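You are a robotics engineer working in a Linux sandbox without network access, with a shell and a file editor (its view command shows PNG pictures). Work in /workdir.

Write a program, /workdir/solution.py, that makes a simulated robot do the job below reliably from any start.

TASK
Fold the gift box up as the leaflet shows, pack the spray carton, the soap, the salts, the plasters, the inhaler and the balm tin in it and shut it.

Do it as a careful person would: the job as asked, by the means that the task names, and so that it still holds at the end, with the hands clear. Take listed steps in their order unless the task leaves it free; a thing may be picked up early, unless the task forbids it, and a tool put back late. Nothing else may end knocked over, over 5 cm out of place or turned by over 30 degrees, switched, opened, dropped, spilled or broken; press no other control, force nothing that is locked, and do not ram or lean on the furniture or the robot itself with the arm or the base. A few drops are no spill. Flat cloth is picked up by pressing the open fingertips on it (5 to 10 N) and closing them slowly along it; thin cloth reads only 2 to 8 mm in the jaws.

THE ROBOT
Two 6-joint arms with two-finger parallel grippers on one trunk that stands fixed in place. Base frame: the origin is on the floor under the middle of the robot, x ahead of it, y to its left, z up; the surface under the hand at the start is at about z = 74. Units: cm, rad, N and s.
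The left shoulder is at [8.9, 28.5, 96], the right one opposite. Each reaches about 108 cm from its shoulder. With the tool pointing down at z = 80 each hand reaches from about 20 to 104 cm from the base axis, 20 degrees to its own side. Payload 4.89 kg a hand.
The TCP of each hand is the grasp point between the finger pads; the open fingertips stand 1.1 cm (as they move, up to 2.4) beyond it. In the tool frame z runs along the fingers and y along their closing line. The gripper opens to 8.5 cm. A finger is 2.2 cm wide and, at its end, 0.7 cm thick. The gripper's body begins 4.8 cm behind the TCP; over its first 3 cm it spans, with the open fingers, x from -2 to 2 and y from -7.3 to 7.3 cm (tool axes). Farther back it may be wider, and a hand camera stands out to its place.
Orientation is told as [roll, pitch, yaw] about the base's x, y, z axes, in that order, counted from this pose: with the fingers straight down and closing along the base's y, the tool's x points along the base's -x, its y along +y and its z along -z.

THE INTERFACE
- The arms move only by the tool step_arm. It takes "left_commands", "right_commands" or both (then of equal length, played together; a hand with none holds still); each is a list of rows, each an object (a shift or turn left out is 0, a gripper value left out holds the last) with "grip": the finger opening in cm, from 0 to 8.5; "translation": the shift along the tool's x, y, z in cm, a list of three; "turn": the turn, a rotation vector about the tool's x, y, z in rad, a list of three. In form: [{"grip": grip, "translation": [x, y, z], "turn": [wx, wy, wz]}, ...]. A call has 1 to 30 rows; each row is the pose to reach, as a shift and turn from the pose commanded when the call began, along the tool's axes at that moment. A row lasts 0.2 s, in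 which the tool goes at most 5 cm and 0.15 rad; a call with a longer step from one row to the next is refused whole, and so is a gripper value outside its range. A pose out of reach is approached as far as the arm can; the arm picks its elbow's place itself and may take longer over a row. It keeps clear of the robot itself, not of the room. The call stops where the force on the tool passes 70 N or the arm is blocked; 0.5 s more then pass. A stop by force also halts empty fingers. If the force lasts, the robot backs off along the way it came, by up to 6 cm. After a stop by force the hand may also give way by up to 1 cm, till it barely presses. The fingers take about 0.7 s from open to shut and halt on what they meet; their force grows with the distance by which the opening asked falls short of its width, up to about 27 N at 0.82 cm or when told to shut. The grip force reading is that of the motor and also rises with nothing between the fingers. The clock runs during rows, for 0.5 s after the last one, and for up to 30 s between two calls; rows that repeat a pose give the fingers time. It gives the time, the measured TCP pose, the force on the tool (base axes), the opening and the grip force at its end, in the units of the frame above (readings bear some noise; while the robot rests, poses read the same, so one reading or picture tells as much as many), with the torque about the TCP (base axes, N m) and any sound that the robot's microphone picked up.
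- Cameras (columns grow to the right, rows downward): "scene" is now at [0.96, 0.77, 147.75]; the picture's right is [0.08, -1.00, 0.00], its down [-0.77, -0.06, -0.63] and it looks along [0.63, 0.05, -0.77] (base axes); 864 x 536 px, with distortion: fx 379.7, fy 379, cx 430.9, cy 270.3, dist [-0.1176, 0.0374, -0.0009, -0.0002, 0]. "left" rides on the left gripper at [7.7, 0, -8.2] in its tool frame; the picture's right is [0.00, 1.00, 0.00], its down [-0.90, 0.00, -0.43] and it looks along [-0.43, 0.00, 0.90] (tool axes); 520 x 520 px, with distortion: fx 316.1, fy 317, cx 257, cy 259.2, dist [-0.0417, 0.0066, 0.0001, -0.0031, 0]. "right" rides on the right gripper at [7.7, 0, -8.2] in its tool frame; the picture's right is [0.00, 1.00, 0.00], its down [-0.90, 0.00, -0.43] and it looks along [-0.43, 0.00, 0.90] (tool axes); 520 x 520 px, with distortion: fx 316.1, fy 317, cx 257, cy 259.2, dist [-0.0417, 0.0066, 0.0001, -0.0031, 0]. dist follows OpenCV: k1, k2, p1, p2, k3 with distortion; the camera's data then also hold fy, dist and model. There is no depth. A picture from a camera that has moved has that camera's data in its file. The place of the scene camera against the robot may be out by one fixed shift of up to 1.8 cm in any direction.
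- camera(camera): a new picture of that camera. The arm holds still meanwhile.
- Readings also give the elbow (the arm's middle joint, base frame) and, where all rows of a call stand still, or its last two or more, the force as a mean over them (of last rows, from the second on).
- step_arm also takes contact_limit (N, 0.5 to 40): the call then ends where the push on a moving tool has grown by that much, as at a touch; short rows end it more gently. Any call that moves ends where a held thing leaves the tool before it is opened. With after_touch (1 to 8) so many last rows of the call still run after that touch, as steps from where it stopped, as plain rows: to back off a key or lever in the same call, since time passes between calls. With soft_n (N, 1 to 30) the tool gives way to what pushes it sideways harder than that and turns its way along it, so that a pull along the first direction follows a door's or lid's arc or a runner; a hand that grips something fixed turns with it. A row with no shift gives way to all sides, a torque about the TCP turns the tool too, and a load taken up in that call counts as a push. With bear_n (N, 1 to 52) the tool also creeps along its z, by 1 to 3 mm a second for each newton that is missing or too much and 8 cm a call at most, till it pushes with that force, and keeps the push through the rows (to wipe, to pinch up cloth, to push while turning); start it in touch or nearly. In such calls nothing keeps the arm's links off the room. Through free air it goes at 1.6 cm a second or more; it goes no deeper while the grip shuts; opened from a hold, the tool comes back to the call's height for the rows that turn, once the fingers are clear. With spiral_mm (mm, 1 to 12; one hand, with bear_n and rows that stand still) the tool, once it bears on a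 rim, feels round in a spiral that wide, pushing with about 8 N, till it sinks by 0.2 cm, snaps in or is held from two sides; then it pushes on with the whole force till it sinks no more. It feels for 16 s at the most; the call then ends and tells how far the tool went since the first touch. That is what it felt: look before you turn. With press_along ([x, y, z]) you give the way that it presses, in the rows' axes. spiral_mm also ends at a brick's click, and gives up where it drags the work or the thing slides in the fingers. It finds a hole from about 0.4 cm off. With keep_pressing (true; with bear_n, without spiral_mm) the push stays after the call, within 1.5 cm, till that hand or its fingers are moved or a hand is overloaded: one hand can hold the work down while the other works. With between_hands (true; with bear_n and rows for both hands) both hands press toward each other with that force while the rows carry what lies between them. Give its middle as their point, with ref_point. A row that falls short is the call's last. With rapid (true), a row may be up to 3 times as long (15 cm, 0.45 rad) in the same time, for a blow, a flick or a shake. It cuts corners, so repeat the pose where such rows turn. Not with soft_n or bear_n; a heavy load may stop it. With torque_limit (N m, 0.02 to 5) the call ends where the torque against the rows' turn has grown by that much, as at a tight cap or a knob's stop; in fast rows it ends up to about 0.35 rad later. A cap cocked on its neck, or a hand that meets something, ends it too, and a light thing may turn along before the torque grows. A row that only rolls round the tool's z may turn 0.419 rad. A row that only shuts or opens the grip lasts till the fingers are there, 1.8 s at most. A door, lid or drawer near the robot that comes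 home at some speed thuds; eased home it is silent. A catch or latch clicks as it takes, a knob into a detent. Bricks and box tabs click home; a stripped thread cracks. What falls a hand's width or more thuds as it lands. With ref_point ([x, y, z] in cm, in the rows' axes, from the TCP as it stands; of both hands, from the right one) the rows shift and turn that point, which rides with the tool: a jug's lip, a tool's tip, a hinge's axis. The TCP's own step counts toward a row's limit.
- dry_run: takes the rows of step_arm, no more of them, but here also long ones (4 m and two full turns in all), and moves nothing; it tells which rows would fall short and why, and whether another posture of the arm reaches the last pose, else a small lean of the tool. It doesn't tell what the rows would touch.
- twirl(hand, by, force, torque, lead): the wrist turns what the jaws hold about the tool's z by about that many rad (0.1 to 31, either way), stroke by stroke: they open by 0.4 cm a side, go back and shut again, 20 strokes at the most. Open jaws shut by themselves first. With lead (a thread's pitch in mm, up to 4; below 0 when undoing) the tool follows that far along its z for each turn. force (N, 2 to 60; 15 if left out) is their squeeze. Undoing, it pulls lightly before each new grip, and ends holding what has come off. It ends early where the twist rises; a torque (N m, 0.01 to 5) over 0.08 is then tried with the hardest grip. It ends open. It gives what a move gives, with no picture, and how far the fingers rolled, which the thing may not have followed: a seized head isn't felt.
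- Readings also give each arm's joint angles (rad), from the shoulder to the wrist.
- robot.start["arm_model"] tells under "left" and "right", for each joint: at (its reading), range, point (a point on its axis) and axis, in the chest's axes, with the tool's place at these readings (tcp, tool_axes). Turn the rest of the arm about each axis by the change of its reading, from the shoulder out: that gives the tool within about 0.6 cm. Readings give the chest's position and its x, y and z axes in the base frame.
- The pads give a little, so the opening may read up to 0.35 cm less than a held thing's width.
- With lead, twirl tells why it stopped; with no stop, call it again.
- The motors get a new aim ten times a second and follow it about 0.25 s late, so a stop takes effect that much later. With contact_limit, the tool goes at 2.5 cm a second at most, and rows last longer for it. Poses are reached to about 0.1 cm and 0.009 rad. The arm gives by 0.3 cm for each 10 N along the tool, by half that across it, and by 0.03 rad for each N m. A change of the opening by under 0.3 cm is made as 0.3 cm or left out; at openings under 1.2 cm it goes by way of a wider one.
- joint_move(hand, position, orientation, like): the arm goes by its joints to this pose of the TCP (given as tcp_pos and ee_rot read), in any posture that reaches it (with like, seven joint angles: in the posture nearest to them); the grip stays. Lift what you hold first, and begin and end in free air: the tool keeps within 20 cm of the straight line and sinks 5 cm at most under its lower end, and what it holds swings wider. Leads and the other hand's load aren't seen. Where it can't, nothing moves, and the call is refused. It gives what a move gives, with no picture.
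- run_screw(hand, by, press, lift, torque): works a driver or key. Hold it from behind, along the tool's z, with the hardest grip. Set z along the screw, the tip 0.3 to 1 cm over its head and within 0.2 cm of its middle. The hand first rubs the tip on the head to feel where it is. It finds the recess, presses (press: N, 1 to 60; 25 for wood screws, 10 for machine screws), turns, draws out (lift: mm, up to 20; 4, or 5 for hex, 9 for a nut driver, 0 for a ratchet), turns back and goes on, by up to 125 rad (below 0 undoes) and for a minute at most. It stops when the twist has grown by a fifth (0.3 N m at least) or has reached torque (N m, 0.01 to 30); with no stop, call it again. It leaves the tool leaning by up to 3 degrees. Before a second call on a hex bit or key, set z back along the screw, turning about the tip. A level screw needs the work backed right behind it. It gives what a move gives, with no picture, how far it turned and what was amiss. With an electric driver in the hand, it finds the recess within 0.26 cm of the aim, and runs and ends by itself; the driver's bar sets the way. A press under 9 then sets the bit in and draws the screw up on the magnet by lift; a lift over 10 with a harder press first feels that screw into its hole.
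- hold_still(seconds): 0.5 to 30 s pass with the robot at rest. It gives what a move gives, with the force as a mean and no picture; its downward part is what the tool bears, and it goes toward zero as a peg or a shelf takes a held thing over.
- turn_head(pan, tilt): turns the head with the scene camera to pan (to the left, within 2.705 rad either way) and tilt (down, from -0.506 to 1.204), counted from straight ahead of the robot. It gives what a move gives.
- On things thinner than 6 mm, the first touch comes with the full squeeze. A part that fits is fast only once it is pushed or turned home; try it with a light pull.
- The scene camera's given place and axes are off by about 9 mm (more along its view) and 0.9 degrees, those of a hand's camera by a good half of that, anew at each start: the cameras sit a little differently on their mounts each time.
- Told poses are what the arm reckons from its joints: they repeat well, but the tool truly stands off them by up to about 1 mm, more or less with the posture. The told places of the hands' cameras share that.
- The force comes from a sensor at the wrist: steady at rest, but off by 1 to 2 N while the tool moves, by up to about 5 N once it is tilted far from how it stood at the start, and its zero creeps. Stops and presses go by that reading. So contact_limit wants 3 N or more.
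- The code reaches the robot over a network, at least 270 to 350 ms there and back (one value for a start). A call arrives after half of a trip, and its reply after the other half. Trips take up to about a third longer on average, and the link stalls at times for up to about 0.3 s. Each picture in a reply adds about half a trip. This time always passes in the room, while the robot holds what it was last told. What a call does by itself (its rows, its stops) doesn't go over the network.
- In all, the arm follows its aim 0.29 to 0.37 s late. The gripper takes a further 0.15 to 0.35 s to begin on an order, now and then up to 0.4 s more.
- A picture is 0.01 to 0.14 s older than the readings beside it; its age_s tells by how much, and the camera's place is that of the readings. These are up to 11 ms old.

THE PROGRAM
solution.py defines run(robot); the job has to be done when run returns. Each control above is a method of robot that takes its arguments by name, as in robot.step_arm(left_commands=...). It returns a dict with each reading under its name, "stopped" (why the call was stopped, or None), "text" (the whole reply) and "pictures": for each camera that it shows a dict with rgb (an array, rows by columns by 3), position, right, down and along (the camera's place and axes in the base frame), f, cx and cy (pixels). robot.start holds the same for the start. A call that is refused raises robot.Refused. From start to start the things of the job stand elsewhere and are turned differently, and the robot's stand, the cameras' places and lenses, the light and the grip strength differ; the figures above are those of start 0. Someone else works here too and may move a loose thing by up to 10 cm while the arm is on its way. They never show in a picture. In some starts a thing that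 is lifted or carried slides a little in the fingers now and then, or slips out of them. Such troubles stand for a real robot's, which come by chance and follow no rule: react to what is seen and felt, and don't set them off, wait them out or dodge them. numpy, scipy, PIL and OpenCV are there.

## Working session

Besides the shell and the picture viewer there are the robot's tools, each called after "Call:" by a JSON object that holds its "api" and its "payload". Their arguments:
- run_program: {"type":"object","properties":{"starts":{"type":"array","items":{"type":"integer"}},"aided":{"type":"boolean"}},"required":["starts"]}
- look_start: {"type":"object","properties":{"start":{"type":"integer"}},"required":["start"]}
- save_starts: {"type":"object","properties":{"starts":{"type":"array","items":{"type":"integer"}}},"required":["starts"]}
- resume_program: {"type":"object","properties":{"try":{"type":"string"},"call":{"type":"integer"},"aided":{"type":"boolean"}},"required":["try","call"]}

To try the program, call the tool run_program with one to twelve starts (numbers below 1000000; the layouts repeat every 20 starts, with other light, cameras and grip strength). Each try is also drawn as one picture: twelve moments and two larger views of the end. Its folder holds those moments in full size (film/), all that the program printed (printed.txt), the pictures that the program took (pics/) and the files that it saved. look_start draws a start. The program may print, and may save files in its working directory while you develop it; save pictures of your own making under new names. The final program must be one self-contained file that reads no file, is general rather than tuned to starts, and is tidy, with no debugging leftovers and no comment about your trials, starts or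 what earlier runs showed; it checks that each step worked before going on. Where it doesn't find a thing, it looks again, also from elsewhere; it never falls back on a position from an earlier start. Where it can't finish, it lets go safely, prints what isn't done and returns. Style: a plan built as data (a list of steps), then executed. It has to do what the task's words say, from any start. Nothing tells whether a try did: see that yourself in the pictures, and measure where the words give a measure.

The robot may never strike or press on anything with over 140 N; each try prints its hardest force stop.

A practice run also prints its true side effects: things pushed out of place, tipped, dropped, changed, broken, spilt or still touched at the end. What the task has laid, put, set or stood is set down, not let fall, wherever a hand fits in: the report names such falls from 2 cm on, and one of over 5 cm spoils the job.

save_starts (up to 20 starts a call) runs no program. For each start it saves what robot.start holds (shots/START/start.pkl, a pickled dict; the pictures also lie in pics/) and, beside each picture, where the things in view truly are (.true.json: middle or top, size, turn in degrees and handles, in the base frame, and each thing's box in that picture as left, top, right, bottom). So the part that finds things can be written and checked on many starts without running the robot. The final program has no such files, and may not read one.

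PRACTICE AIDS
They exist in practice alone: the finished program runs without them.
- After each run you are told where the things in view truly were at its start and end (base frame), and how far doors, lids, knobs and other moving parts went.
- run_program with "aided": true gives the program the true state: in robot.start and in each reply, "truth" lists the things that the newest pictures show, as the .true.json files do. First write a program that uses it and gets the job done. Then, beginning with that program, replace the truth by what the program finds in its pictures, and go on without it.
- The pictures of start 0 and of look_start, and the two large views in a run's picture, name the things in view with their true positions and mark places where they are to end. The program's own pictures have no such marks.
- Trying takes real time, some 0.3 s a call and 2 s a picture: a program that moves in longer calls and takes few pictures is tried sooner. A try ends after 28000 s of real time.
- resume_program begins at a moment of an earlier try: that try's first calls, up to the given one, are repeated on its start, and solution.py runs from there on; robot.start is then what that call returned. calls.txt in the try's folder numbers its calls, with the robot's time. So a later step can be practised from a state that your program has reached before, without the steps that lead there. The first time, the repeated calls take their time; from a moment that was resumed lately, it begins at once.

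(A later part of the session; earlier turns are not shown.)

```bash
cd /workdir/dev; cat src/c_things.py src/d_site.py src/e_arms.py
```

```text
# ---------------------------------------------------------------- the things to pack

@dataclass(frozen=True)
class Kind:
    size: tuple
    colour: object
    is_tin: bool = False


KINDS = {
    'spray carton': Kind((8.2, 3.3, 3.3), lambda v: (v.red < -0.1) & (v.blue > np.where(v.light > 0.2, 0.42, 0.59))),
    'soap': Kind((5.5, 3.6, 2.0), lambda v: v.white),
    'salts': Kind((4.5, 3.2, 2.2), lambda v: (v.red > -0.05) & (v.red < v.blue) & (v.blue > 0.2) & (v.blue < 0.53)),
    'plasters': Kind((6.0, 3.4, 1.7), lambda v: (v.red < 0.12) & (v.red > -0.3) & (v.blue < -0.35)),
    'inhaler': Kind((7.2, 2.2, 2.2), lambda v: (v.red > 0.15) & (v.blue < -0.2)),
    'balm tin': Kind((3.7, 3.7, 1.8), lambda v: (v.red > 0.36) & (v.blue > -0.1) & (v.blue < 0.34), True),
}


@dataclass
class Thing:
    """A thing as it rests: yaw is the way of its length, size its length, width and height."""
    name: str
    x: float
    y: float
    yaw: float
    floor: float
    size: tuple
    score: float = 0.0

    def middle(self):
        return vec(self.x, self.y, self.floor + self.size[2] / 2)

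    def distance(self, other):
        return math.hypot(self.x - other.x, self.y - other.y)

    def painted(self):
        return solid(self.name, self.size, painted=True) @ turn(UP, self.yaw).T + self.middle()

    def blocks(self, points):
        local = (points - self.middle()) @ turn(UP, self.yaw)
        return bool(np.any(np.all(abs(local[:, :2]) < np.divide(self.size[:2], 2), 1)
                           & (local[:, 2] < self.size[2] / 2 + 0.4)))

    def top(self):
        """Points that cover its top face."""
        a, b = np.meshgrid(*[np.linspace(-s / 2, s / 2, int(s / 0.2) + 2) for s in self.size[:2]])
        points = np.column_stack([a.ravel(), b.ravel(), np.full(a.size, self.size[2] / 2)])
        if KINDS[self.name].is_tin:
            points = points[np.hypot(points[:, 0], points[:, 1]) < self.size[0] / 2 + 0.1]
        return points @ turn(UP, self.yaw).T + self.middle()

    def is_in(self, view):
        """Whether the view shows it at this place."""
        pixels = view.project(self.top())[None]
        own = KINDS[self.name].colour(view) | view.glare | view.white
        return view.sample(own, pixels).mean() > 0.3 and view.sample(view.card, pixels).mean() < 0.3


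def solid(name, size, painted=False):
    """Corner points of a thing about its middle, or of its coloured part: of the tin that is only the lid."""
    if KINDS[name].is_tin:
        ring = [(cos(a), sin(a)) for a in range(0, 360, 15)]
        if size[0] == size[1]:
            return np.array([(a, b, c) for a, b in ring for c in (0.05 if painted else -1, 1)]) * size / 2
        return np.array([(a, c, b) for a, b in ring for c in (-1, 1)]) * size / 2
    return np.array([(a, b, c) for a in (-1, 1) for b in (-1, 1) for c in (-1, 1)]) * size / 2


def resting_sizes(name):
    """The sizes that a thing shows lying flat and lying on its narrow side."""
    a, b, c = KINDS[name].size
    return list(dict.fromkeys([(a, b, c), (a, c, b)]))


def blobs(view, name, colour, scale, near):
    """Outlines of the patches that have the colour and about a thing's area, at scale pixels a cm."""
    kernel = cv2.getStructuringElement(cv2.MORPH_ELLIPSE, (int(scale * 0.25) * 2 + 1,) * 2)
    a, b, c = KINDS[name].size
    for mask in (colour, colour | view.glare, ~(view.wood | view.card)):
        closed = cv2.morphologyEx(mask.astype(np.uint8), cv2.MORPH_CLOSE, kernel)
        closed = cv2.morphologyEx(closed, cv2.MORPH_OPEN, np.ones((3, 3), np.uint8))
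        for contour in cv2.findContours(closed, cv2.RETR_LIST, cv2.CHAIN_APPROX_NONE)[0]:
            hull = cv2.convexHull(contour)
            area = cv2.contourArea(hull)
            if not 0.2 * b * c < area / scale ** 2 < 4 * a * b or area < 25:
                continue
            if near is not None and np.linalg.norm(hull[:, 0].mean(0) - near[0]) > near[1] * scale:
                continue
            left, top, width, height = cv2.boundingRect(hull)
            if colour[top:top + height, left:left + width].sum() < 0.2 * area:
                continue
            ring = np.vstack([hull[:, 0], hull[:1, 0]]).astype(float)
            run = np.concatenate([[0], np.cumsum(np.linalg.norm(np.diff(ring, axis=0), axis=1))])
            stops = np.linspace(0, run[-1], 60, endpoint=False)
            yield np.column_stack([np.interp(stops, run, ring[:, 0]), np.interp(stops, run, ring[:, 1])])


def outside_by(outline, corners):
    """How far each outline point lies outside the hull of the corners, in pixels."""
    hull = corners[cv2.convexHull(corners.astype(np.float32), returnPoints=False)[:, 0]]
    sides = np.roll(hull, -1, 0) - hull
    normals = sides[:, ::-1] * (1, -1) / (np.linalg.norm(sides, axis=1, keepdims=True) + 1e-9)
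    return np.max(outline @ normals.T - np.sum(hull * normals, 1), 1)


def fit_outline(view, outline, corners_at, start, sigma):
    """Fit a solid's pose to an outline; gives the pose and the share of the outline and area that agree."""
    scale = view.focal[0] / np.linalg.norm(corners_at(start).mean(0) - view.pose()[0])
    noise = math.hypot(0.7, 0.06 * scale)
    values = start
    for slack in (3 * noise, noise):
        def residuals(x):
            gaps = outside_by(outline, view.project(corners_at(x)))
            return (gaps - np.clip(gaps.mean(), -1.3, 0.7)) / slack
        values = robust_fit(residuals, values, start, sigma, 5)
    agree = np.mean(1 / (1 + (residuals(values) / 1.8) ** 4))
    areas = [cv2.contourArea(cv2.convexHull(p.astype(np.float32))) for p in (outline, view.project(corners_at(values)))]
    return values, agree * min(1.0, 1.2 * min(areas) / max(areas))


def fit_thing(view, outline, name, floor, size, shown):
    """The ways in which a thing, or the shown ones of its corners, may fit an outline."""
    plan = view.on_level(view.pose()[0] + view.rays(outline), floor + 0.7 * size[2])[:, :2]
    (x, y), (a, b), yaw = cv2.minAreaRect(plan.astype(np.float32))
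    if 0.5 * size[0] < max(a, b) < 3 * size[0]:
        yaw += 0 if a > b else 90
        for first in (yaw, yaw + 90) if max(a, b) < 1.5 * min(a, b) else (yaw,):
            pose, score = fit_outline(view, outline, lambda p: Thing(name, *p, floor, size).painted()[shown],
                                      vec(x, y, first), vec(1, 1, 20))
            yield Thing(name, *pose, floor, size, score)


def spot_thing(view, name, floor, near=None, sizes=None, alone=True):
    """Matches of a thing in a view, the best first; with near = (point, radius), only those about there.

    A thing that lies alone has to have the table or the card round it. A tin that lies upside down shows a white disc.
    """
    eye, axes = view.pose()
    aim = near[0] if near else view.on_level(eye + axes[:, 2], floor)
    scale = view.focal[0] / np.linalg.norm(aim - eye)
    kind, matches = KINDS[name], []
    looks = [(kind.colour(view), sizes or [kind.size], slice(None))]
    if kind.is_tin and kind.size in (sizes or ()):
        looks.append((view.white, [kind.size], slice(1, None, 2)))
    for colour, possible_sizes, shown in looks:
        for outline in blobs(view, name, colour, scale, near and (view.project(aim), near[1])):
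            outward = outline - outline.mean(0)
            beside = outline + outward / np.linalg.norm(outward, axis=1, keepdims=True) * 0.7 * scale
            on_table = view.sample(view.wood | view.card | view.mat, beside[None]).mean() if alone else 1.0
            if on_table < 0.3 or not view.shows(outline, 2).all():
                continue
            for size in possible_sizes:
                trust = min(1.0, 0.6 + 0.45 * on_table) * (1.0 if size == kind.size else 0.92)
                matches += [replace(thing, score=thing.score * trust)
                            for thing in fit_thing(view, outline, name, floor, size, shown)]
    distinct = []
    for thing in sorted(matches, key=lambda match: -match.score):
        if all(thing.distance(other) > 3 for other in distinct):
            distinct.append(thing)
    return distinct


# ---------------------------------------------------------------- room on the table

def hand_points(pose, opening, margin):
    """Points on the undersides of the fingers, knuckles, palm, camera and wrist, grown sideways by margin."""
    half = opening / 2
    slabs = [(0.0, -1.1, 1.1, half + 1.3), (2.6, -1.9, 1.9, half + 1.6), (3.3, -1.9, 1.9, half + 2.3),
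             (4.2, -1.9, 1.9, half + 3.1), (5.6, -1.9, 1.9, 5.0 + 0.55 * half), (7.0, -3.8, 3.8, 3.8),
             (10.0, 0.0, 9.8, 2.8), (20.0, -6.0, 6.0, 6.0)]
    parts = []
    for level, back, front, side in slabs:
        pitch = 0.4 if level < 5 else 0.9
        x, y = np.meshgrid(*[np.linspace(a - margin, b + margin, int((b - a + 2 * margin) / pitch) + 2)
                             for a, b in ((back, front), (-side, side))])
        parts.append(np.column_stack([x.ravel(), y.ravel(), np.full(x.size, tip_reach(opening) - level)]))
    return np.vstack(parts) @ pose[1].T + pose[0]


class Site:
    """Where the pictures have shown bare table. What is not bare counts as something standing there."""

    def __init__(self, box, overview):
        self.table = box.table
        self.grid = grid = Grid((15, -90), (115, 90), 0.35, box.table)
        self.middle = vec(box.x, box.y)
        lit = overview.wood & (overview.light > -0.4) | overview.card
        top = grid.joined(grid.opened(overview.sample(lit, overview.project(grid.points)) > 0.5, 3), self.middle)
        x, y = grid.points[..., 0], grid.points[..., 1]
        columns = top.any(0) & (abs(y[0] - box.y) < 45)
        edge_x, edge_y = x[top.argmax(0), 0][columns], y[0][columns]
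        line = robust_fit(lambda p: p[0] + p[1] * edge_y - edge_x, (np.median(edge_x), 0),
                          vec(np.median(edge_x), 0), vec(5, 0.1), 8)
        self.behind_edge = x - line[0] - line[1] * y
        self.wood = grid.distance_to(grid.paint(box.faces())) < 0.8
        self.mat = np.zeros(grid.shape, bool)
        self.visited = np.zeros(grid.shape, bool)

    def add(self, view):
        pixels = view.project(self.grid.points)
        plain = view.wood & (view.red > -0.1) & (view.blue < 0.11) & (view.light > -0.65)
        self.wood |= self.grid.opened(view.sample(plain, pixels) > 0.5, 1.5)
        self.mat |= self.grid.opened(view.sample(view.mat, pixels) > 0.5, 2.2)

    def explain(self, thing):
        """What has hidden the table here was one of the things to pack."""
        self.visited[self.grid.cells(thing.top())] = True

    def fixtures(self):
        """Heights of the rest: wide things rise like a leaning leaflet, narrow ones are as tall as bottles."""
        grid = self.grid
        bare = grid.joined(self.wood | (grid.distance_to(self.mat) < 2.8) | (self.behind_edge < 2.5), self.middle)
        hidden = grid.opened(~bare, 1.5)
        wide = hidden & (grid.distance_to(grid.opened(hidden, 11)) < 1.2)
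        narrow = grid.opened(hidden & ~wide & (grid.distance_to(self.visited) > 1.4), 1.2)
        return np.where(wide, np.minimum(1 + 2.1 * grid.distance_to(~wide), 27.0), narrow * 7.3)


class Relief:
    """The height of everything on the table."""

    def __init__(self, site, things=(), box=None):
        self.grid = site.grid
        self.heights = site.table + site.fixtures()
        for points in [thing.top() for thing in things] + ([box.surface() + UP * CARD / 2] if box else []):
            np.maximum.at(self.heights, self.grid.cells(points), points[:, 2])

    def rise(self, points):
        """How far the points would have to rise to be clear."""
        return float(np.max(self.heights[self.grid.cells(points)] - points[:, 2]))

    def margin(self, pose, opening, margins=(1.2, 0.8, 0.5, 0.25, 0.0)):
        """The room that a hand has all round at this pose; negative if it has none."""
        return next((m for m in margins if self.rise(hand_points(pose, opening, m)) < 0), -1.0)


# ---------------------------------------------------------------- the arms

def spaced(start, poses, step):
    """The way from start through the poses, cut into steps that fit in one row each."""
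    way = []
    for (a, a_axes), (b, b_axes) in zip([start] + poses, poses):
        twist = Rotation.from_matrix(a_axes.T @ b_axes).as_rotvec()
        count = math.ceil(max(np.linalg.norm(b - a) / step, np.linalg.norm(twist) / 0.1, 1e-6))
        way += [(a + (b - a) * share, a_axes @ Rotation.from_rotvec(twist * share).as_matrix())
                for share in np.arange(1, count + 1) / count]
    return way


class Arms:
    """Leads the hands through poses, each a place of the TCP and the tool's axes in the base frame."""

    def __init__(self, robot):
        self.robot, self.reading = robot, dict(robot.start)
        self.aim = {hand: self.pose(hand) for hand in HANDS}
        self.carrying = False
        self.clicks = 0

    def call(self, control, **arguments):
        try:
            reply = getattr(self.robot, control)(**arguments)
        except self.robot.Refused as refusal:
            raise Trouble(f'refused: {refusal}') from refusal
        self.reading.update(reply)
        self.clicks += sum(line.count('click') for line in reply['text'].splitlines() if line.startswith('heard'))
        return reply

    def pose(self, hand):
        turned = Rotation.from_euler('xyz', self.reading[hand + '_ee_rot']).as_matrix()
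        return vec(*self.reading[hand + '_tcp_pos']), turned @ upright(0)

    def force(self, hand):
        return vec(*self.reading[hand + '_force'])

    def opening(self, hand):
        return self.reading[hand + '_grip_width']

    def tip(self, hand):
        place, axes = self.pose(hand)
        return place + axes[:, 2] * tip_reach(self.opening(hand))

    def rows(self, hand, poses, grip):
        place, axes = self.aim[hand]
        return [{'translation': ((to - place) @ axes).tolist(),
                 'turn': Rotation.from_matrix(axes.T @ to_axes).as_rotvec().tolist(),
                 **({} if grip is None else {'grip': float(grip)})} for to, to_axes in poses]

    def reaches(self, hand, pose):
        reply = self.call('dry_run', **{hand + '_commands': self.rows(hand, [pose], None)})
        return 'would fall short' not in reply['text']

    def play(self, ways, step=4.0, grip=None, touch=None):
        """Lead the hands along their ways together. With touch (N), tells whether they stopped at one."""
        options = {'contact_limit': touch} if touch else {}
        for _ in range(20):
            ways = {hand: spaced(self.aim[hand], list(way), step) for hand, way in ways.items()}
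            count = max(map(len, ways.values()))
            ways = {hand: way + way[-1:] * (count - len(way)) for hand, way in ways.items()}
            commands = {hand + '_commands': self.rows(hand, way[:30], grip) for hand, way in ways.items()}
            reply = self.call('step_arm', **commands, **options)
            stop = reply['stopped']
            for hand, way in ways.items():
                fell_short = stop or f'{hand} hand out of reach' in reply['text']
                self.aim[hand] = self.pose(hand) if fell_short else way[:30][-1]
            if 'would meet the other arm' in reply['text']:
                raise Trouble("the arms are in each other's way")
            if not stop:
                done = 30
            elif 'held thing' in stop:
                if self.carrying:
                    raise Slipped('it has slipped out of the fingers')
                done = int(re.search(r'row (\d+)', stop).group(1)) - 1
            elif touch:
                return True
            else:
                raise Trouble(stop)
            if done >= count:
                return False
            ways = {hand: way[done:] for hand, way in ways.items()}
        raise Trouble('the hand does not get on')

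    def go(self, hand, *poses, **options):
        return self.play({hand: poses}, **options)

    def shift(self, hand, *shifts, **options):
        return self.go(hand, *[shifted(self.aim[hand], shift) for shift in shifts], **options)

    def grip(self, hand, opening):
        self.call('step_arm', **{hand + '_commands': [{'grip': float(opening)}]})
        return self.opening(hand)

    def wait(self, seconds):
        self.call('hold_still', seconds=seconds)

    def settle(self, hand):
        """In free air, take the measured pose as the one that later moves count from."""
        self.wait(0.5)
        self.aim[hand] = self.pose(hand)

    def press(self, hand, force):
        """Press down, and keep pressing until the hand is next moved."""
        down = (-UP @ self.aim[hand][1]).tolist()
        self.call('step_arm', **{hand + '_commands': [{}] * 5}, bear_n=force, keep_pressing=True, press_along=down)
        self.aim[hand] = self.pose(hand)
        return self.force(hand)[2]
```

```bash
cd /workdir/dev; cat src/f_job.py src/k_plan.py
```

```text
# ---------------------------------------------------------------- looking and getting about

HEADROOM = 2.5


class Job:
    """The arms, and all that is known about the table, the box and the things."""

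    def __init__(self, robot):
        self.arms = Arms(robot)
        self.cameras = {'scene': Camera(1.5, 1.2), 'left': Camera(0.6, 0.6), 'right': Camera(0.6, 0.6)}
        self.box = self.site = self.load = None
        self.things = {}
        self.seen, self.packed = set(), set()
        self.holds = {}
        self.unsure = ()

    @property
    def lid_hand(self):
        return 'left' if self.box.lid_side > 0 else 'right'

    @property
    def front_hand(self):
        return other_hand(self.lid_hand)

    def relief(self, without=None, box=None):
        return Relief(self.site, [thing for name, thing in self.things.items() if name != without], box or self.box)

    def look(self, camera):
        view = View(self.arms.call('camera', camera=camera)['pictures'][camera], self.cameras[camera])
        if camera in HANDS and camera not in self.holds:
            self.arms.aim[camera] = self.arms.pose(camera)
        if self.site:
            self.site.add(view)
        return view

    def route(self, hand, goal, opening, relief, load=(), via=()):
        """A way to the goal that keeps the hand, and the load's points (tool axes), over the relief."""
        start = self.arms.aim[hand]
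        stops = np.array([start[0], *(vec(*point[:2], start[0][2]) for point in via), goal[0]])
        first, last = yaw_of(start[1]), yaw_of(goal[1])
        if abs(last - first) > 150 and not via:
            stops = np.linspace(*stops, 3)
        yaws = np.linspace(first, last, len(stops))
        way = [start] + spaced(start, [*zip(stops[1:-1], map(upright, yaws[1:-1])), goal], 3.0)
        rises = []
        for place, axes in way:
            points = np.vstack([hand_points((place, axes), opening, 1.8), np.reshape(load, (-1, 3)) @ axes.T + place])
            rises.append(max(0.0, relief.rise(points) + HEADROOM))
        apart = np.maximum(abs(np.subtract.outer(range(len(way)), range(len(way)))) - 1, 0)
        rises = np.max(np.array(rises) - 2.5 * apart, 1)
        return [shifted(pose, UP * rise) for pose, rise in zip(way, rises)]

    def travel(self, hand, goal, opening=0.0, within=1.0):
        """Take an empty hand over everything in the way, and down to the goal."""
        self.let_up(hand)
        way = self.route(hand, goal, max(opening, self.arms.opening(hand)), self.relief())
        self.arms.go(hand, *way, goal, goal, grip=opening)
        if np.linalg.norm(self.arms.pose(hand)[0] - goal[0]) > within:
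            self.arms.settle(hand)
            raise Trouble(f'the {hand} hand does not reach its goal')

    def hover(self, hand, pose, opening=0.0):
        """Take an empty hand about to a pose, or as far above it as it needs to be clear."""
        rise = max(0.0, self.relief().rise(hand_points(pose, opening, 1.8)) + HEADROOM)
        self.travel(hand, shifted(pose, UP * rise), opening, within=10)

    def rise(self, hand, height=12.0):
        self.arms.shift(hand, UP * max(0.0, self.box.table + height - self.arms.tip(hand)[2]))

    def let_up(self, hand):
        if self.holds.pop(hand, None) is not None:
            self.rise(hand)
            self.arms.settle(hand)

    def park(self, hand):
        """Out of the other hand's way."""
        goal = pose_at(vec(self.box.x - 6, self.box.y + SIDES[hand] * 34, self.box.table + 22), upright(0))
        if np.linalg.norm(self.arms.aim[hand][0] - goal[0]) > 8:
            self.hover(hand, goal)

    def hand_for(self, point):
        """The hand on a point's side of the box; the other one gets out of its way."""
        hand = 'left' if point[1] > self.box.y else 'right'
        self.park(other_hand(hand))
        return hand

    def follow_box(self, view):
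        """Update the box from a view; tells whether the view bears it out."""
        box = locate_box(self.box, view, self.unsure)
        self.box = box or self.box
        return box is not None

    def refind_box(self):
        """Search the head's picture for a box that has been moved farther than a hand's view can follow."""
        view = self.look('scene')
        guesses = [replace(self.box, yaw=self.box.yaw + yaw) for yaw in range(-40, 41, 4)]
        box, edges = track_box(search_box(guesses, view, 14), view, (2.0, 1.2, 0.8, 0.5))
        moved = math.hypot(box.x - self.box.x, box.y - self.box.y) > 2 or abs(box.yaw - self.box.yaw) > 4
        if moved and edges.agrees() and edges.score() > Edges(self.box, view, 0.5).score() + 10:
            self.box = box

    def inspect(self, hand, tip, x=(-1, 0, 0)):
        """Look at the box with the fingertips at tip, or else from close by, and update it."""
        for offset in ((0, 0, 0), (2, 2, 4), (3, -3, 8)):
            self.hover(hand, self.box.tool(np.add(tip, offset), x=x))
            view = self.look(hand)
            if self.follow_box(view):
                return view
            self.refind_box()
        raise Trouble('the box is not where or as it should be')

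    def expect(self, angles):
        """These creases are about to be folded; until they are measured, they may stand anyhow."""
        self.box, self.unsure = self.box.folded(angles), tuple(angles)

    def measure(self, hand, tip, x=(-1, 0, 0)):
        """Look how far the creases are folded."""
        self.inspect(hand, tip, x)
        self.unsure = ()
        return self.box.angles

    def is_holding(self, hand, tip):
        return hand in self.holds and np.linalg.norm(self.holds[hand] - self.box.point(tip)) < 1.5

    def hold(self, hand, tip, force, x=(-1, 0, 0)):
        """Press the box to the table with the fingertips at tip, leaning away from the other hand."""
        if self.is_holding(hand, tip):
            return
        self.park(other_hand(hand))
        self.inspect(hand, (2, min(tip[1], 9), 16))
        lean = -1 if hand == self.lid_hand else 1
        goal = self.box.tool(tip, (0, lean * sin(30), -cos(30)), x)
        self.travel(hand, shifted(goal, UP * 0.9))
        self.holds[hand] = self.box.point(tip)
        if self.arms.press(hand, force) < force / 2 or abs(self.arms.pose(hand)[0][2] - goal[0][2]) > 0.9:
            raise Trouble('the holding hand does not bear on the box')

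    def note_things(self, view, least=0.8):
        """Update the loose things that a hand's view shows well; gives their names."""
        seen = set()
        for name in KINDS.keys() - self.packed:
            for thing in spot_thing(view, name, self.box.table, sizes=resting_sizes(name))[:1]:
                if thing.score > least:
                    self.things[name] = thing
                    self.site.explain(thing)
                    seen.add(name)
        self.seen |= seen
        return seen


def other_hand(hand):
    return HANDS[1 - HANDS.index(hand)]


def find_blank(job):
    """The blank's rough place from the head's camera, which turns to look for it if need be."""
    guesses = [Box(60, 0, yaw, side, NOMINAL_TABLE, {}) for yaw in range(-60, 61, 4) for side in (1, -1)]
    for pan in (None, 0.0, 0.35, -0.35):
        if pan is not None:
            job.arms.call('turn_head', pan=pan, tilt=0.9)
        view = job.look('scene')
        box, edges = track_box(search_box(guesses, view, 28), view, (2.5, 1.5, 0.8, 0.4), cameras=[view.camera])
        if edges.found > 80 and edges.support() > 0.8:
            return box, edges
    raise Trouble('the blank is not to be seen')


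def view_blank(job):
    """Both hands look at the flat blank from several sides; gives the edges matched in each view."""
    arms, matches = job.arms, []
    spots = {job.front_hand: -7, job.lid_hand: 21}
    for u, height, yaw in ((0, 29, 0), (1, 13, 70), (-3, 13, -60), (3, 20, 0)):
        goals = {hand: pose_at(job.box.point((u, v, height)), upright(job.box.yaw + yaw)) for hand, v in spots.items()}
        arms.play({hand: [goal] * 3 for hand, goal in goals.items()}, grip=0)
        for hand in HANDS:
            view = job.look(hand)
            box, edges = track_box(search_box([job.box], view, 6), view, (1.8, 1.0, 0.5, 0.25), cameras=[view.camera])
            matches.append(edges)
            if edges.found > 40 and edges.support() > 0.8:
                job.box = box
    return matches


def survey(job):
    """Find the blank, learn from it how the cameras really sit, and map the table round it."""
    arms, job.site = job.arms, None
    job.box, overview = find_blank(job)
    matches = view_blank(job)
    views = [edges.view for edges in matches]
    hand = job.front_hand
    arms.go(hand, job.box.tool((0, -3, 3.5)))
    if not arms.go(hand, job.box.tool((0, -3, -3)), step=0.25, touch=4):
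        raise Trouble('the fingers do not find the table')
    job.box = replace(job.box, table=arms.tip(hand)[2] - CARD)
    job.rise(hand, 20)
    cameras = [job.cameras[hand] for hand in HANDS]
    for reach in (0.3, 0.2, 0.2):
        job.box = fit_box(job.box, matches, {}, cameras=cameras)
        matches = [Edges(job.box, view, reach) for view in views]
    if min(edges.support() for edges in matches) < 0.55:
        raise Trouble('the views of the blank do not agree')
    head, placed = job.cameras['scene'], job.box.placements()
    head.mount = robust_fit(lambda mount: overview.errors(placed, mount), head.mount, np.zeros(6), head.slack, 12)
    if Edges(job.box, overview.view, 0.4).support() < 0.75 or max(abs(head.mount / head.slack)) > 4:
        raise Trouble('the blank has moved meanwhile')
    job.site = Site(job.box, overview.view)
    for view in views + [overview.view]:
        job.site.add(view)
    for view in (overview.view, job.look('scene')):
        for name in KINDS:
            for thing in spot_thing(view, name, job.box.table)[:1]:
                if thing.score > max(0.6, job.things[name].score if name in job.things else 0):
                    job.things[name] = thing
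    for view in views:
        job.note_things(view)


# ---------------------------------------------------------------- the plan

@dataclass(frozen=True)
class Step:
    title: str
    action: object
    arguments: tuple = ()
    tries: int = 5


PLAN = [
    Step('find the blank', survey),
    Step('find the things', find_things),
    Step('make room round the blank', make_room),
    Step('fold the near side up', bend, ('near side', ON_BASE_FRONT, 153, 15, 75)),
    Step('fold the far side up', bend, ('far side', ON_BASE_FRONT, 153, 15, 75)),
    Step('fold the far back ear in', swing_ear, ('far back ear',)),
    Step('fold the near back ear in', swing_ear, ('near back ear',)),
    Step('fold the near front ear in', swing_ear, ('near front ear',)),
    Step('fold the far front ear in', swing_ear, ('far front ear',)),
    Step('square the far side', square_side, ('far side',)),
    Step('square the near side', square_side, ('near side',)),
    Step('raise the front wall', raise_front),
    Step('roll the inner wall over', roll_inner_wall),
    Step('click the tabs home', click_tabs),
    Step('fold the far wing in', bend, ('far wing', ON_LID, 174, 4, 88)),
    Step('fold the near wing in', bend, ('near wing', ON_LID, 174, 4, 88)),
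    Step('fold the flap in', bend, ('flap', ON_LID, 103, 0.5, 42)),
    Step('raise the back wall and the lid', raise_lid),
    Step('pack the soap', pack, ('soap',)),
    Step('pack the balm tin', pack, ('balm tin',)),
    Step('pack the inhaler', pack, ('inhaler',)),
    Step('pack the plasters', pack, ('plasters',)),
    Step('pack the salts', pack, ('salts',)),
    Step('pack the spray carton', pack, ('spray carton',)),
    Step('shut the lid', shut),
]


def recover(job):
    """Set down what is carried, and lift both hands clear."""
    try:
        if job.load:
            let_go(job)
    except Trouble as trouble:
        print(trouble)
    for hand in HANDS if job.box else ():
        try:
            job.holds.pop(hand, None)
            job.rise(hand)
            job.arms.settle(hand)
        except Trouble as trouble:
            print(trouble)


def attempt(job, step):
    for _ in range(step.tries):
        try:
            step.action(job, *step.arguments)
            return True
        except Trouble as trouble:
            print(f'{step.title}: {trouble}')
            recover(job)
    return False


def run(robot):
    job = Job(robot)
    for index, step in enumerate(PLAN):
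        if not attempt(job, step):
            print('Not done:', '; '.join(step.title for step in PLAN[index:]))
            return
```

```bash
cd /workdir/dev; cat src/h_fold.py
```

```text
# ---------------------------------------------------------------- folding

FINGER, PAD = 1.1, 0.65
ON_BASE_FRONT, ON_BASE_BACK, ON_LID, ON_RIM = (0, -3.5, 0.4), (0, 3.5, 0.4), (0, 16.5, 0.4), (0, -7.1, 5.15)
TO_FRONT = (0, -1, 0)
ROLLED = {'front wall': 90, 'wall top': 82, 'inner wall': 97, 'near side': 89, 'far side': 89,
          'near front ear': 90, 'far front ear': 90}
SPRUNG = {'front wall': 52, 'wall top': 55, 'inner wall': 63}
OPEN_BOX = {**ROLLED, 'near back ear': 88, 'far back ear': 88, 'near wing': 93, 'far wing': 93, 'flap': 52, 'back wall': 38}


@dataclass(frozen=True)
class Edge:
    """A free edge of the blank, and the point of the crease about which it is bent up."""
    name: str
    hinge: tuple
    depth: float
    preload: float
    corner: int = 1

    @property
    def outward(self):
        return PANELS[self.name].outward

    @property
    def x(self):
        return self.outward if self.outward[1] else vec(-1, 0, 0)

    def tip(self, reach, z):
        """Where the fingertips are when their side is reach out from the crease."""
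        return vec(*self.hinge, z) + self.outward * (reach + FINGER)

    def pose(self, box, reach, z):
        return box.tool(self.tip(reach, z), x=self.x)

    def on_corner(self, box, reach, z, roll=0.0, swivel=6.0):
        """The pose for one corner of the fingertips. Roll lowers the other corner; a negative swivel lets it lead."""
        side = (vec(-1, 0, 0) if self.outward[1] else vec(0, 1, 0)) * self.corner
        side, up = side * cos(roll) - UP * sin(roll), UP * cos(roll) + side * sin(roll)
        side, out = side * cos(swivel) + self.outward * sin(swivel), self.outward * cos(swivel) - side * sin(swivel)
        corner = vec(*self.hinge, z) + self.outward * (reach + max(0.0, -2 * PAD * sin(swivel)))
        return box.tool(corner + FINGER * out + PAD * side, -up, out * (self.x @ self.outward))

    def room(self, box, margin):
        """The points that the hand needs free to lift this edge."""
        return hand_points(self.pose(box, self.depth + 0.6, 0.05), 0, margin)


EDGES = {edge.name: edge for edge in (
    Edge('near side', (-9.65, 0), 4.78, 17), Edge('far side', (9.65, 0), 4.78, 17),
    Edge('near wing', (-9.2, 19), 3.94, 18), Edge('far wing', (9.2, 19), 3.94, 18),
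    Edge('front wall', (0, -7.15), 10.0, 11), Edge('flap', (0, 25.25), 3.95, 18))}


def clear_of_shoulders(box, shift):
    """Whether the arms can fold the shifted blank without meeting the robot's body."""
    wrists = box.point([(-15, 19, 0), (-15.5, 0, 0), (-13, -12, 0), (0, 31, 0), (0, 36, 0), (0, -25, 0)]) + shift
    return np.hypot(wrists[:, 0] - 8.9, abs(wrists[:, 1]) - 40).min() > 24.8


def roomy_place(job):
    """The least shift of the blank with which the leaflet, the bottles and the robot leave room at its edges."""
    fixtures = Relief(job.site)
    shifts = [vec(x, y, 0) for x in np.arange(-6, 6.1, 0.5) for y in np.arange(-4.5, 4.6, 1.5)]
    shifts = [shift for shift in shifts if clear_of_shoulders(job.box, shift)]
    for margin in (1.0, 0.6, 0.2):
        points = np.vstack([edge.room(job.box, margin) for edge in EDGES.values()])
        options = [shift for shift in shifts if fixtures.rise(points + shift) < 0]
        if options:
            return min(options, key=np.linalg.norm)
    raise Trouble('there is no room round the blank')


def make_room(job):
    """Move things away from the blank's edges and from under the lid; slide the blank clear of what has to stay."""
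    arms, shift = job.arms, roomy_place(job)
    slide = np.linalg.norm(shift) > 0
    shift = shift + unit(shift) * 0.3 if slide else shift
    needed = [edge.room(job.box, 1.2) + shift for edge in EDGES.values()]
    needed += [job.box.surface() + shift * share for share in (0, 0.5, 1, 1.2)]
    clear_away(job, np.vstack(needed))
    opened = replace(job.box, x=job.box.x + shift[0], y=job.box.y + shift[1], angles=OPEN_BOX)
    for name in list(job.things):
        if room_round(job, name, box=opened) < min(0.8, room_round(job, name)):
            move_aside(job, name)
    if slide:
        spots = {job.front_hand: -7, job.lid_hand: 21}
        job.park(job.lid_hand)
        for hand, v in spots.items():
            job.inspect(hand, (2, v, 14))
        down = {hand: job.box.tool((0, v, CARD - 0.3)) for hand, v in spots.items()}
        arms.play({hand: [shifted(pose, UP * 1.5)] for hand, pose in down.items()})
        arms.play({hand: [pose, pose, shifted(pose, shift), shifted(pose, shift)] for hand, pose in down.items()}, 0.4)
        arms.play({hand: [shifted(pose, shift + UP * 12)] for hand, pose in down.items()})
        job.box = replace(opened, angles={})
        for hand, v in spots.items():
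            job.inspect(hand, (2, v, 14))
        if np.linalg.norm(roomy_place(job)) > 0.6:
            raise Trouble('the blank has not slid far enough')


def get_ready(job, hand, holding, tip, x=(-1, 0, 0), edge=None):
    """One hand holds the box down; the other, which is to work, looks at it from above tip."""
    for _ in range(3):
        job.hold(other_hand(hand), holding, 42)
        view = job.inspect(hand, (tip[0], tip[1], 12), x)
        if edge:
            job.note_things(view)
            clear_away(job, edge.room(job.box, 0.5))
        if job.is_holding(other_hand(hand), holding) and job.arms.tip(hand)[2] > job.box.table + 11:
            return
    raise Trouble('the box does not stay in place')


def bear_on_edge(job, hand, edge):
    """Feel the card's top, then push on its edge; gives the corner's reach and height, and the force in free air."""
    arms, box, depth = job.arms, job.box, edge.depth
    arms.go(hand, edge.on_corner(box, depth - 0.8, 9), edge.on_corner(box, depth - 0.8, 1.8))
    arms.go(hand, edge.on_corner(box, depth - 0.8, -0.3), step=0.2, touch=5)
    level = np.clip(box.local(arms.tip(hand))[2] - CARD + 0.02, -0.05, 0.3)
    arms.go(hand, edge.on_corner(box, depth - 0.8, 1.5), edge.on_corner(box, depth + 0.7, 1.5),
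            *[edge.on_corner(box, depth + 0.7, level + 0.6)] * 2)
    unloaded, reach = arms.force(hand), depth - 0.15
    arms.go(hand, edge.on_corner(box, depth + 0.55, level), step=0.15)
    while reach > depth - 1.5:
        arms.go(hand, *[edge.on_corner(box, reach, level)] * 2, step=0.12)
        missing = edge.preload - (arms.force(hand) - unloaded) @ box.way(*edge.outward)
        if missing < 2:
            return reach, level, unloaded
        reach -= min(missing * 0.035, 0.35)
    raise Trouble(f'the finger does not find the edge of the {edge.name}')


def lift_edge(job, hand, edge):
    """Start a crease: one corner of the fingertips grips the edge by pushing it toward the crease, and rises.

    Once the edge is off the table, the other corner steps in lower down, where it cannot slide off.
    """
    arms, box, depth, outward = job.arms, job.box, edge.depth, job.box.way(*edge.outward)
    if not arms.reaches(hand, edge.on_corner(box, depth + 2, 0, roll=15)):
        edge = replace(edge, corner=-1)
    reach, level, unloaded = bear_on_edge(job, hand, edge)
    angle, lifted = 36 / depth, 0.0

    def on_arc(a, roll=13, swivel=-4):
        return edge.on_corner(box, reach * cos(a) + 0.1 * sin(a), level + reach * sin(a), roll, swivel)

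    arms.go(hand, *[on_arc(angle * (0.2 + 0.8 * share), 13 * share, 6) for share in np.linspace(0, 1, 11)],
            *[on_arc(angle, 13, swivel) for swivel in (4, 2, 0, -2, -4)], step=0.12)
    while True:
        push = (arms.force(hand) - unloaded) @ (outward * cos(angle) + UP * sin(angle))
        before, lifted = lifted, math.degrees(math.asin(np.clip(box.local(arms.tip(hand))[2] / depth, 0, 1)))
        if push < 2 or lifted > 41 or angle > 65 or 25 < lifted < before + 1.5:
            break
        wanted = edge.preload * np.interp(depth * sin(lifted), (0.6, 1.6), (1, 0.55))
        reach -= np.clip((wanted - push) * 0.04, -0.3, 0.3)
        rise = min(44 - lifted, 13, 80 / depth)
        arms.go(hand, *map(on_arc, np.linspace(angle, angle + rise, 5)[1:]))
        angle += rise
    arms.go(hand, shifted(arms.aim[hand], outward * 1.5), edge.pose(box, depth + 0.6, reach * sin(angle) + 0.3))
    if push < 2 and lifted < 34:
        raise Trouble(f'the finger has slipped off the {edge.name}')


def bend(job, name, holding, overbend, dwell, least):
    """Bend a flat panel well past its place, so that it springs back to least degrees or more."""
    arms, hand, edge = job.arms, job.lid_hand, EDGES[name]
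    depth, lever = edge.depth, edge.depth * 0.75
    get_ready(job, hand, holding, edge.tip(depth, 0), edge.x, edge)
    box = job.box
    job.expect({name: overbend * 0.56})
    if box.angles.get(name, 0) < 14:
        lift_edge(job, hand, edge)
    else:
        arms.go(hand, edge.pose(box, depth + 0.6, 9))

    def on_face(a):
        return edge.pose(box, lever * cos(a) + 0.15 * sin(a), 0.15 + lever * sin(a) - 0.15 * cos(a))

    on_edge = [edge.pose(box, depth * cos(a) + 0.15 * sin(a) - 0.2, max(0.25, depth * sin(a) - depth + lever))
               for a in range(15, 91, 10)]
    arms.go(hand, edge.pose(box, depth + 0.6, 0.25))
    arms.go(hand, *on_edge, *map(on_face, np.linspace(95, overbend, 6)), step=1.2)
    arms.wait(dwell)
    arms.go(hand, *map(on_face, np.linspace(overbend, overbend * 0.5 - 3, 6)[1:]))
    job.rise(hand)
    job.box = job.box.folded({ear: -9 for ear, panel in PANELS.items() if panel.parent == name})
    if job.measure(hand, edge.tip(0, 12), edge.x)[name] < least:
        raise Trouble(f'the {name} has sprung back too far')


def swing_ear(job, name):
    """Swing an ear of a standing side inward, well past its place.

    Halfway the finger slides toward the crease. That draws the side outward, which lifts the ear over the slot.
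    """
    arms = job.arms
    su, sv = (1 if 'far' in name else -1), (1 if 'back' in name else -1)
    hand, holding = (job.lid_hand, ON_BASE_FRONT) if sv > 0 else (job.front_hand, ON_BASE_BACK)

    def tip(a):
        along, behind = vec(-su * sin(a), sv * cos(a), 0), vec(su * cos(a), sv * sin(a), 0)
        lever, gap = np.interp(a, (50, 105, 151), (4.5, 2.8, 3.9)), 0.15 + FINGER * abs(cos(a)) + 1.2 * abs(sin(a))
        return vec(su * 9.8, sv * 6.84, 1.6) + along * lever + behind * gap

    get_ready(job, hand, holding, tip(-35))
    box = job.box
    job.expect({name: 87})
    arms.go(hand, box.tool(tip(-35) + UP * 7), box.tool(tip(-35)))
    if arms.go(hand, *[box.tool(tip(a)) for a in np.linspace(-35, 151, 18)[1:]], touch=12):
        raise Trouble(f'the {name} catches on something')
    arms.wait(12)
    arms.go(hand, *[box.tool(tip(a)) for a in (136, 121, 106, 85, 75)], box.tool(tip(75) + UP * 10))
    if job.measure(hand, (su * 7.5 + 4, sv * 11, 12))[name] < 65:
        raise Trouble(f'the {name} has sprung back too far')


def square_side(job, name):
    """Push a side upright again, so that its ear fits behind the front wall."""
    arms, hand, su = job.arms, job.front_hand, (1 if 'far' in name else -1)
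    get_ready(job, hand, ON_BASE_BACK, (su * 13, -4))
    way = [job.box.tool((su * u, -4, z)) for u, z in ((13, 8.5), (13, 3.6), (10.7, 3.6), (10.7, 3.6), (12.5, 3.6))]
    job.expect({name: 86})
    arms.go(hand, *way, step=1.5)
    job.rise(hand)
    if job.measure(hand, (su * 11, -4, 12))[name] < 80:
        raise Trouble(f'the {name} leans outward')


def raise_front(job):
    """Raise the front wall by the inner wall's edge; past upright, that starts the crease along its top."""
    arms, hand, edge = job.arms, job.front_hand, EDGES['front wall']
    get_ready(job, hand, ON_BASE_BACK, edge.tip(edge.depth, 0), edge.x, edge)
    box = job.box

    def at(out, z):
        return box.tool((0, -7.15 - out - FINGER, z), x=TO_FRONT)

    def on_edge(a):
        radius = np.interp(a, (7, 25), (9.7, 9.4))
        return at(radius * cos(a), radius * sin(a) - 0.95)

    job.expect({'front wall': 51})
    if box.angles.get('front wall', 0) < 10:
        lift_edge(job, hand, edge)
    arms.go(hand, at(10.6, 3), at(10.6, 0.2))
    for first, last in ((7, 30), (30, 50), (50, 75), (75, 103)):
        arms.go(hand, *map(on_edge, np.linspace(first, last, 6)))
    arms.wait(8)
    arms.go(hand, *map(on_edge, (90, 80, 70, 60, 50)), at(8, 8), at(9, 13))
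    job.box = job.box.folded({'wall top': 9, 'inner wall': 2})
    if job.measure(hand, (2, -9, 15))['front wall'] < 35:
        raise Trouble('the front wall has not stayed up')


def astride(box, inward, z, opening):
    """The pose with one finger outside the front wall, and the other one inward of its crease."""
    return box.tool((0, -7.15 + inward - opening / 2, z), opening=opening)


def squeeze_wall(job, z):
    """Squeeze the inner wall against the front wall, easing its tabs over the base; tells whether it closes."""
    arms, hand = job.arms, job.front_hand
    arms.go(hand, astride(job.box, 2.3, z, 3), step=0.2)
    arms.grip(hand, 1.9)
    arms.grip(hand, 0)
    for _ in range(6):
        arms.wait(1.5)
        if arms.opening(hand) < 1.1:
            break
        if arms.force(hand)[2] > -8:
            arms.shift(hand, UP * 0.2)
    closed = arms.opening(hand) < 1.1
    for _ in range(2 if closed else 0):
        arms.grip(hand, 1.4)
        arms.shift(hand, -UP * 0.2)
        arms.grip(hand, 0)
        arms.wait(1)
    arms.grip(hand, 3.0)
    return closed


def roll_inner_wall(job):
    """With one finger outside the front wall and one inside, roll the inner wall over and squeeze it home."""
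    arms, hand = job.arms, job.front_hand
    get_ready(job, hand, ON_BASE_BACK, (2, -9))
    box = job.box

    def on_front_wall(a):
        return astride(box, -10 * cos(a) - 0.15 * sin(a) - 1.3, 10 * sin(a) - 1.2, 4.5)

    def on_inner_wall(a):
        along, behind = vec(sin(a), cos(a)), vec(-cos(a), sin(a))
        finger = np.array([(-0.35, 0), (0.35, 0), (0.95, 0.55)])
        contact = vec(-0.35, 4.98) + 4.1 * along + 0.15 * behind
        return astride(box, *(contact - behind * min(finger @ behind)), 4.5)

    if box.angles['wall top'] + box.angles['inner wall'] < 50:
        arms.go(hand, astride(box, -9, 12, 4.5), astride(box, -9, 7, 4.5), grip=4.5)
        arms.go(hand, *map(on_front_wall, range(54, 91, 9)))
        arms.go(hand, *map(on_inner_wall, np.linspace(0, 100, 13)[1:]))
    else:
        arms.go(hand, astride(box, 3, 12, 7), astride(box, 3, 3.3, 7), grip=7)
        arms.go(hand, astride(box, 6.6, 3.6, 7), step=0.8)
        arms.go(hand, astride(box, 4.2, 4.3, 4.5), step=0.3, grip=4.5)
    job.expect(SPRUNG)
    arms.go(hand, astride(box, 3.4, 4.3, 4.5))
    arms.grip(hand, 3.0)
    arms.go(hand, astride(box, 2.8, 4.3, 3), astride(box, 2.8, 1.7, 3), step=0.4)
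    arms.clicks = 0
    if not any(squeeze_wall(job, z) for z in (1.7, 1.2, 0.7, 0.7)):
        raise Trouble('the inner wall does not close against the front wall')
    job.rise(hand)
    job.box, job.unsure = box.folded(ROLLED), ()


def click_tabs(job):
    """Press the wall's top until the two tabs are heard to click into the base."""
    arms, hand = job.arms, job.front_hand
    get_ready(job, hand, ON_BASE_BACK, (2, -9))
    box = job.box
    for u in (0, 5, -5):
        arms.go(hand, box.tool((u, -6.8, 8)), box.tool((u, -6.8, 5.8)))
        arms.go(hand, box.tool((u, -6.8, 4.6)), step=0.3)
        arms.wait(1)
        job.rise(hand)
        if arms.clicks >= 2:
            return
    job.expect(SPRUNG)
    roll_inner_wall(job)
    raise Trouble('the tabs have not clicked')


def raise_lid(job):
    """Take the lid by its flap and stand it up, which folds the back wall."""
    arms, hand = job.arms, job.lid_hand
    job.hold(job.front_hand, ON_RIM, 15, TO_FRONT)
    job.inspect(hand, (2, 27, 13))
    box, first = job.box, job.box.angles.get('back wall', 0)

    def at(a, back=0.0):
        slope = min(a + 78, 120)
        along = vec(0, cos(slope), sin(slope))
        crease = vec(-1.5, 7.15 + 18.1 * cos(a), 0.15 + 18.1 * sin(a))
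        return box.tool(crease + along * (1.6 + back), -along)

    job.expect({'back wall': 38})
    if first < 28:
        arms.go(hand, at(first, 9), at(first), grip=5.2)
        arms.grip(hand, 0)
        arms.go(hand, *map(at, np.linspace(first, 88, 19)[1:]))
        arms.wait(5)
        arms.go(hand, *map(at, np.linspace(88, 38, 9)[1:]))
        arms.grip(hand, 3)
        arms.go(hand, at(38, 7))
    job.let_up(job.front_hand)
    job.park(hand)
    if job.measure(job.front_hand, (2, 2, 24))['back wall'] < 28:
        raise Trouble('the back wall has not stayed up')


# ---------------------------------------------------------------- shutting

def on_lid(box, wall, lid):
    """The pose in which the lid hand's fingertips bear on the lid's outside, for these two creases' angles."""
    z, x = vec(0, -sin(30), -cos(30)), vec(0, cos(30), -sin(30))
    slope, lever = wall + lid, np.interp(lid, (0, 60), (12, 10))
    along, behind = vec(0, cos(slope), sin(slope)), vec(0, sin(slope), -cos(slope))
    crease = vec(0, 7.15 + 4.8 * cos(wall), 0.15 + 4.8 * sin(wall)) + 0.15 * behind
    if slope < 60:
        return box.tool(crease + 13.3 * along + (13.3 - lever) * z + vec(0, -0.15, 0) + FINGER * x, z, x)
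    return box.tool(crease + lever * along + FINGER * (x if slope < 150 else behind * abs(x @ behind)), z, x)


def at_front(box, v, z, lean=30):
    """The pose that puts the corner of the front hand's fingertips at v and z, the hand leaning outward."""
    return box.tool(vec(0, v, z) - FINGER * vec(0, cos(lean), sin(lean)), (0, sin(lean), -cos(lean)), TO_FRONT)


def shut(job):
    """One hand lowers the lid; the other keeps the box from sliding and tucks the flap in."""
    arms, front, back = job.arms, job.front_hand, job.lid_hand
    job.hold(front, ON_RIM, 15, TO_FRONT)
    box, first = job.box, min(job.box.angles['back wall'] - 4, 50)
    job.travel(back, shifted(on_lid(box, first, 0), box.way(0, 3, 0)))
    job.expect({'back wall': 74, 'lid': 58})
    arms.go(back, *[on_lid(box, wall, 0) for wall in np.linspace(first, 92, 18)])
    arms.go(back, *[on_lid(box, 90, lid) for lid in np.linspace(0, 52, 11)[1:]])
    job.holds.clear()
    arms.go(front, at_front(box, -6.4, 6.2), at_front(box, -8.6, 6.0), step=1.5)
    arms.settle(front)
    arms.go(front, at_front(box, -8.2, 3.0), at_front(box, -7.3, 3.0), step=1.5)
    arms.go(back, *[on_lid(box, 90, lid) for lid in (56, 60, 64, 67)])
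    arms.go(front, at_front(box, -9.5, 3.0), at_front(box, -10, 7.8, 5), at_front(box, -8.7, 7.8, 5))
    arms.go(front, *[at_front(box, -5.15 + 3.95 * cos(a), 9.71 + 3.95 * sin(a), np.interp(a, (215, 260), (5, 12)))
                     for a in np.linspace(210, 260, 10)])
    lids = np.linspace(67, 80, 7)[1:]
    arms.play({back: [on_lid(box, 90, lid) for lid in lids],
               front: [at_front(box, np.interp(lid, (67, 80), (-5.85, -6.1)), 5.75, 12) for lid in lids]})
    if arms.force(back)[2] > 15:
        raise Trouble('the lid does not go down')
    arms.go(front, at_front(box, -8, 6.2, 12), at_front(box, -9, 6), at_front(box, -8.2, 3.0), at_front(box, -7.4, 3.0))
    for lid in (86, 91, 95):
        arms.go(back, on_lid(box, 90, lid))
        if arms.force(back)[2] > 20:
            break
    arms.wait(2)
    job.rise(back, 14)
    arms.shift(front, box.way(0, -2, 0))
    job.rise(front)
    job.expect({'back wall': 88, 'lid': 94, 'flap': 86})
    job.park(back)
    angles = job.measure(front, (2, -10, 16))
    if angles['back wall'] + angles['lid'] < 177:
        raise Trouble('the lid has sprung open')
    job.park(front)
```

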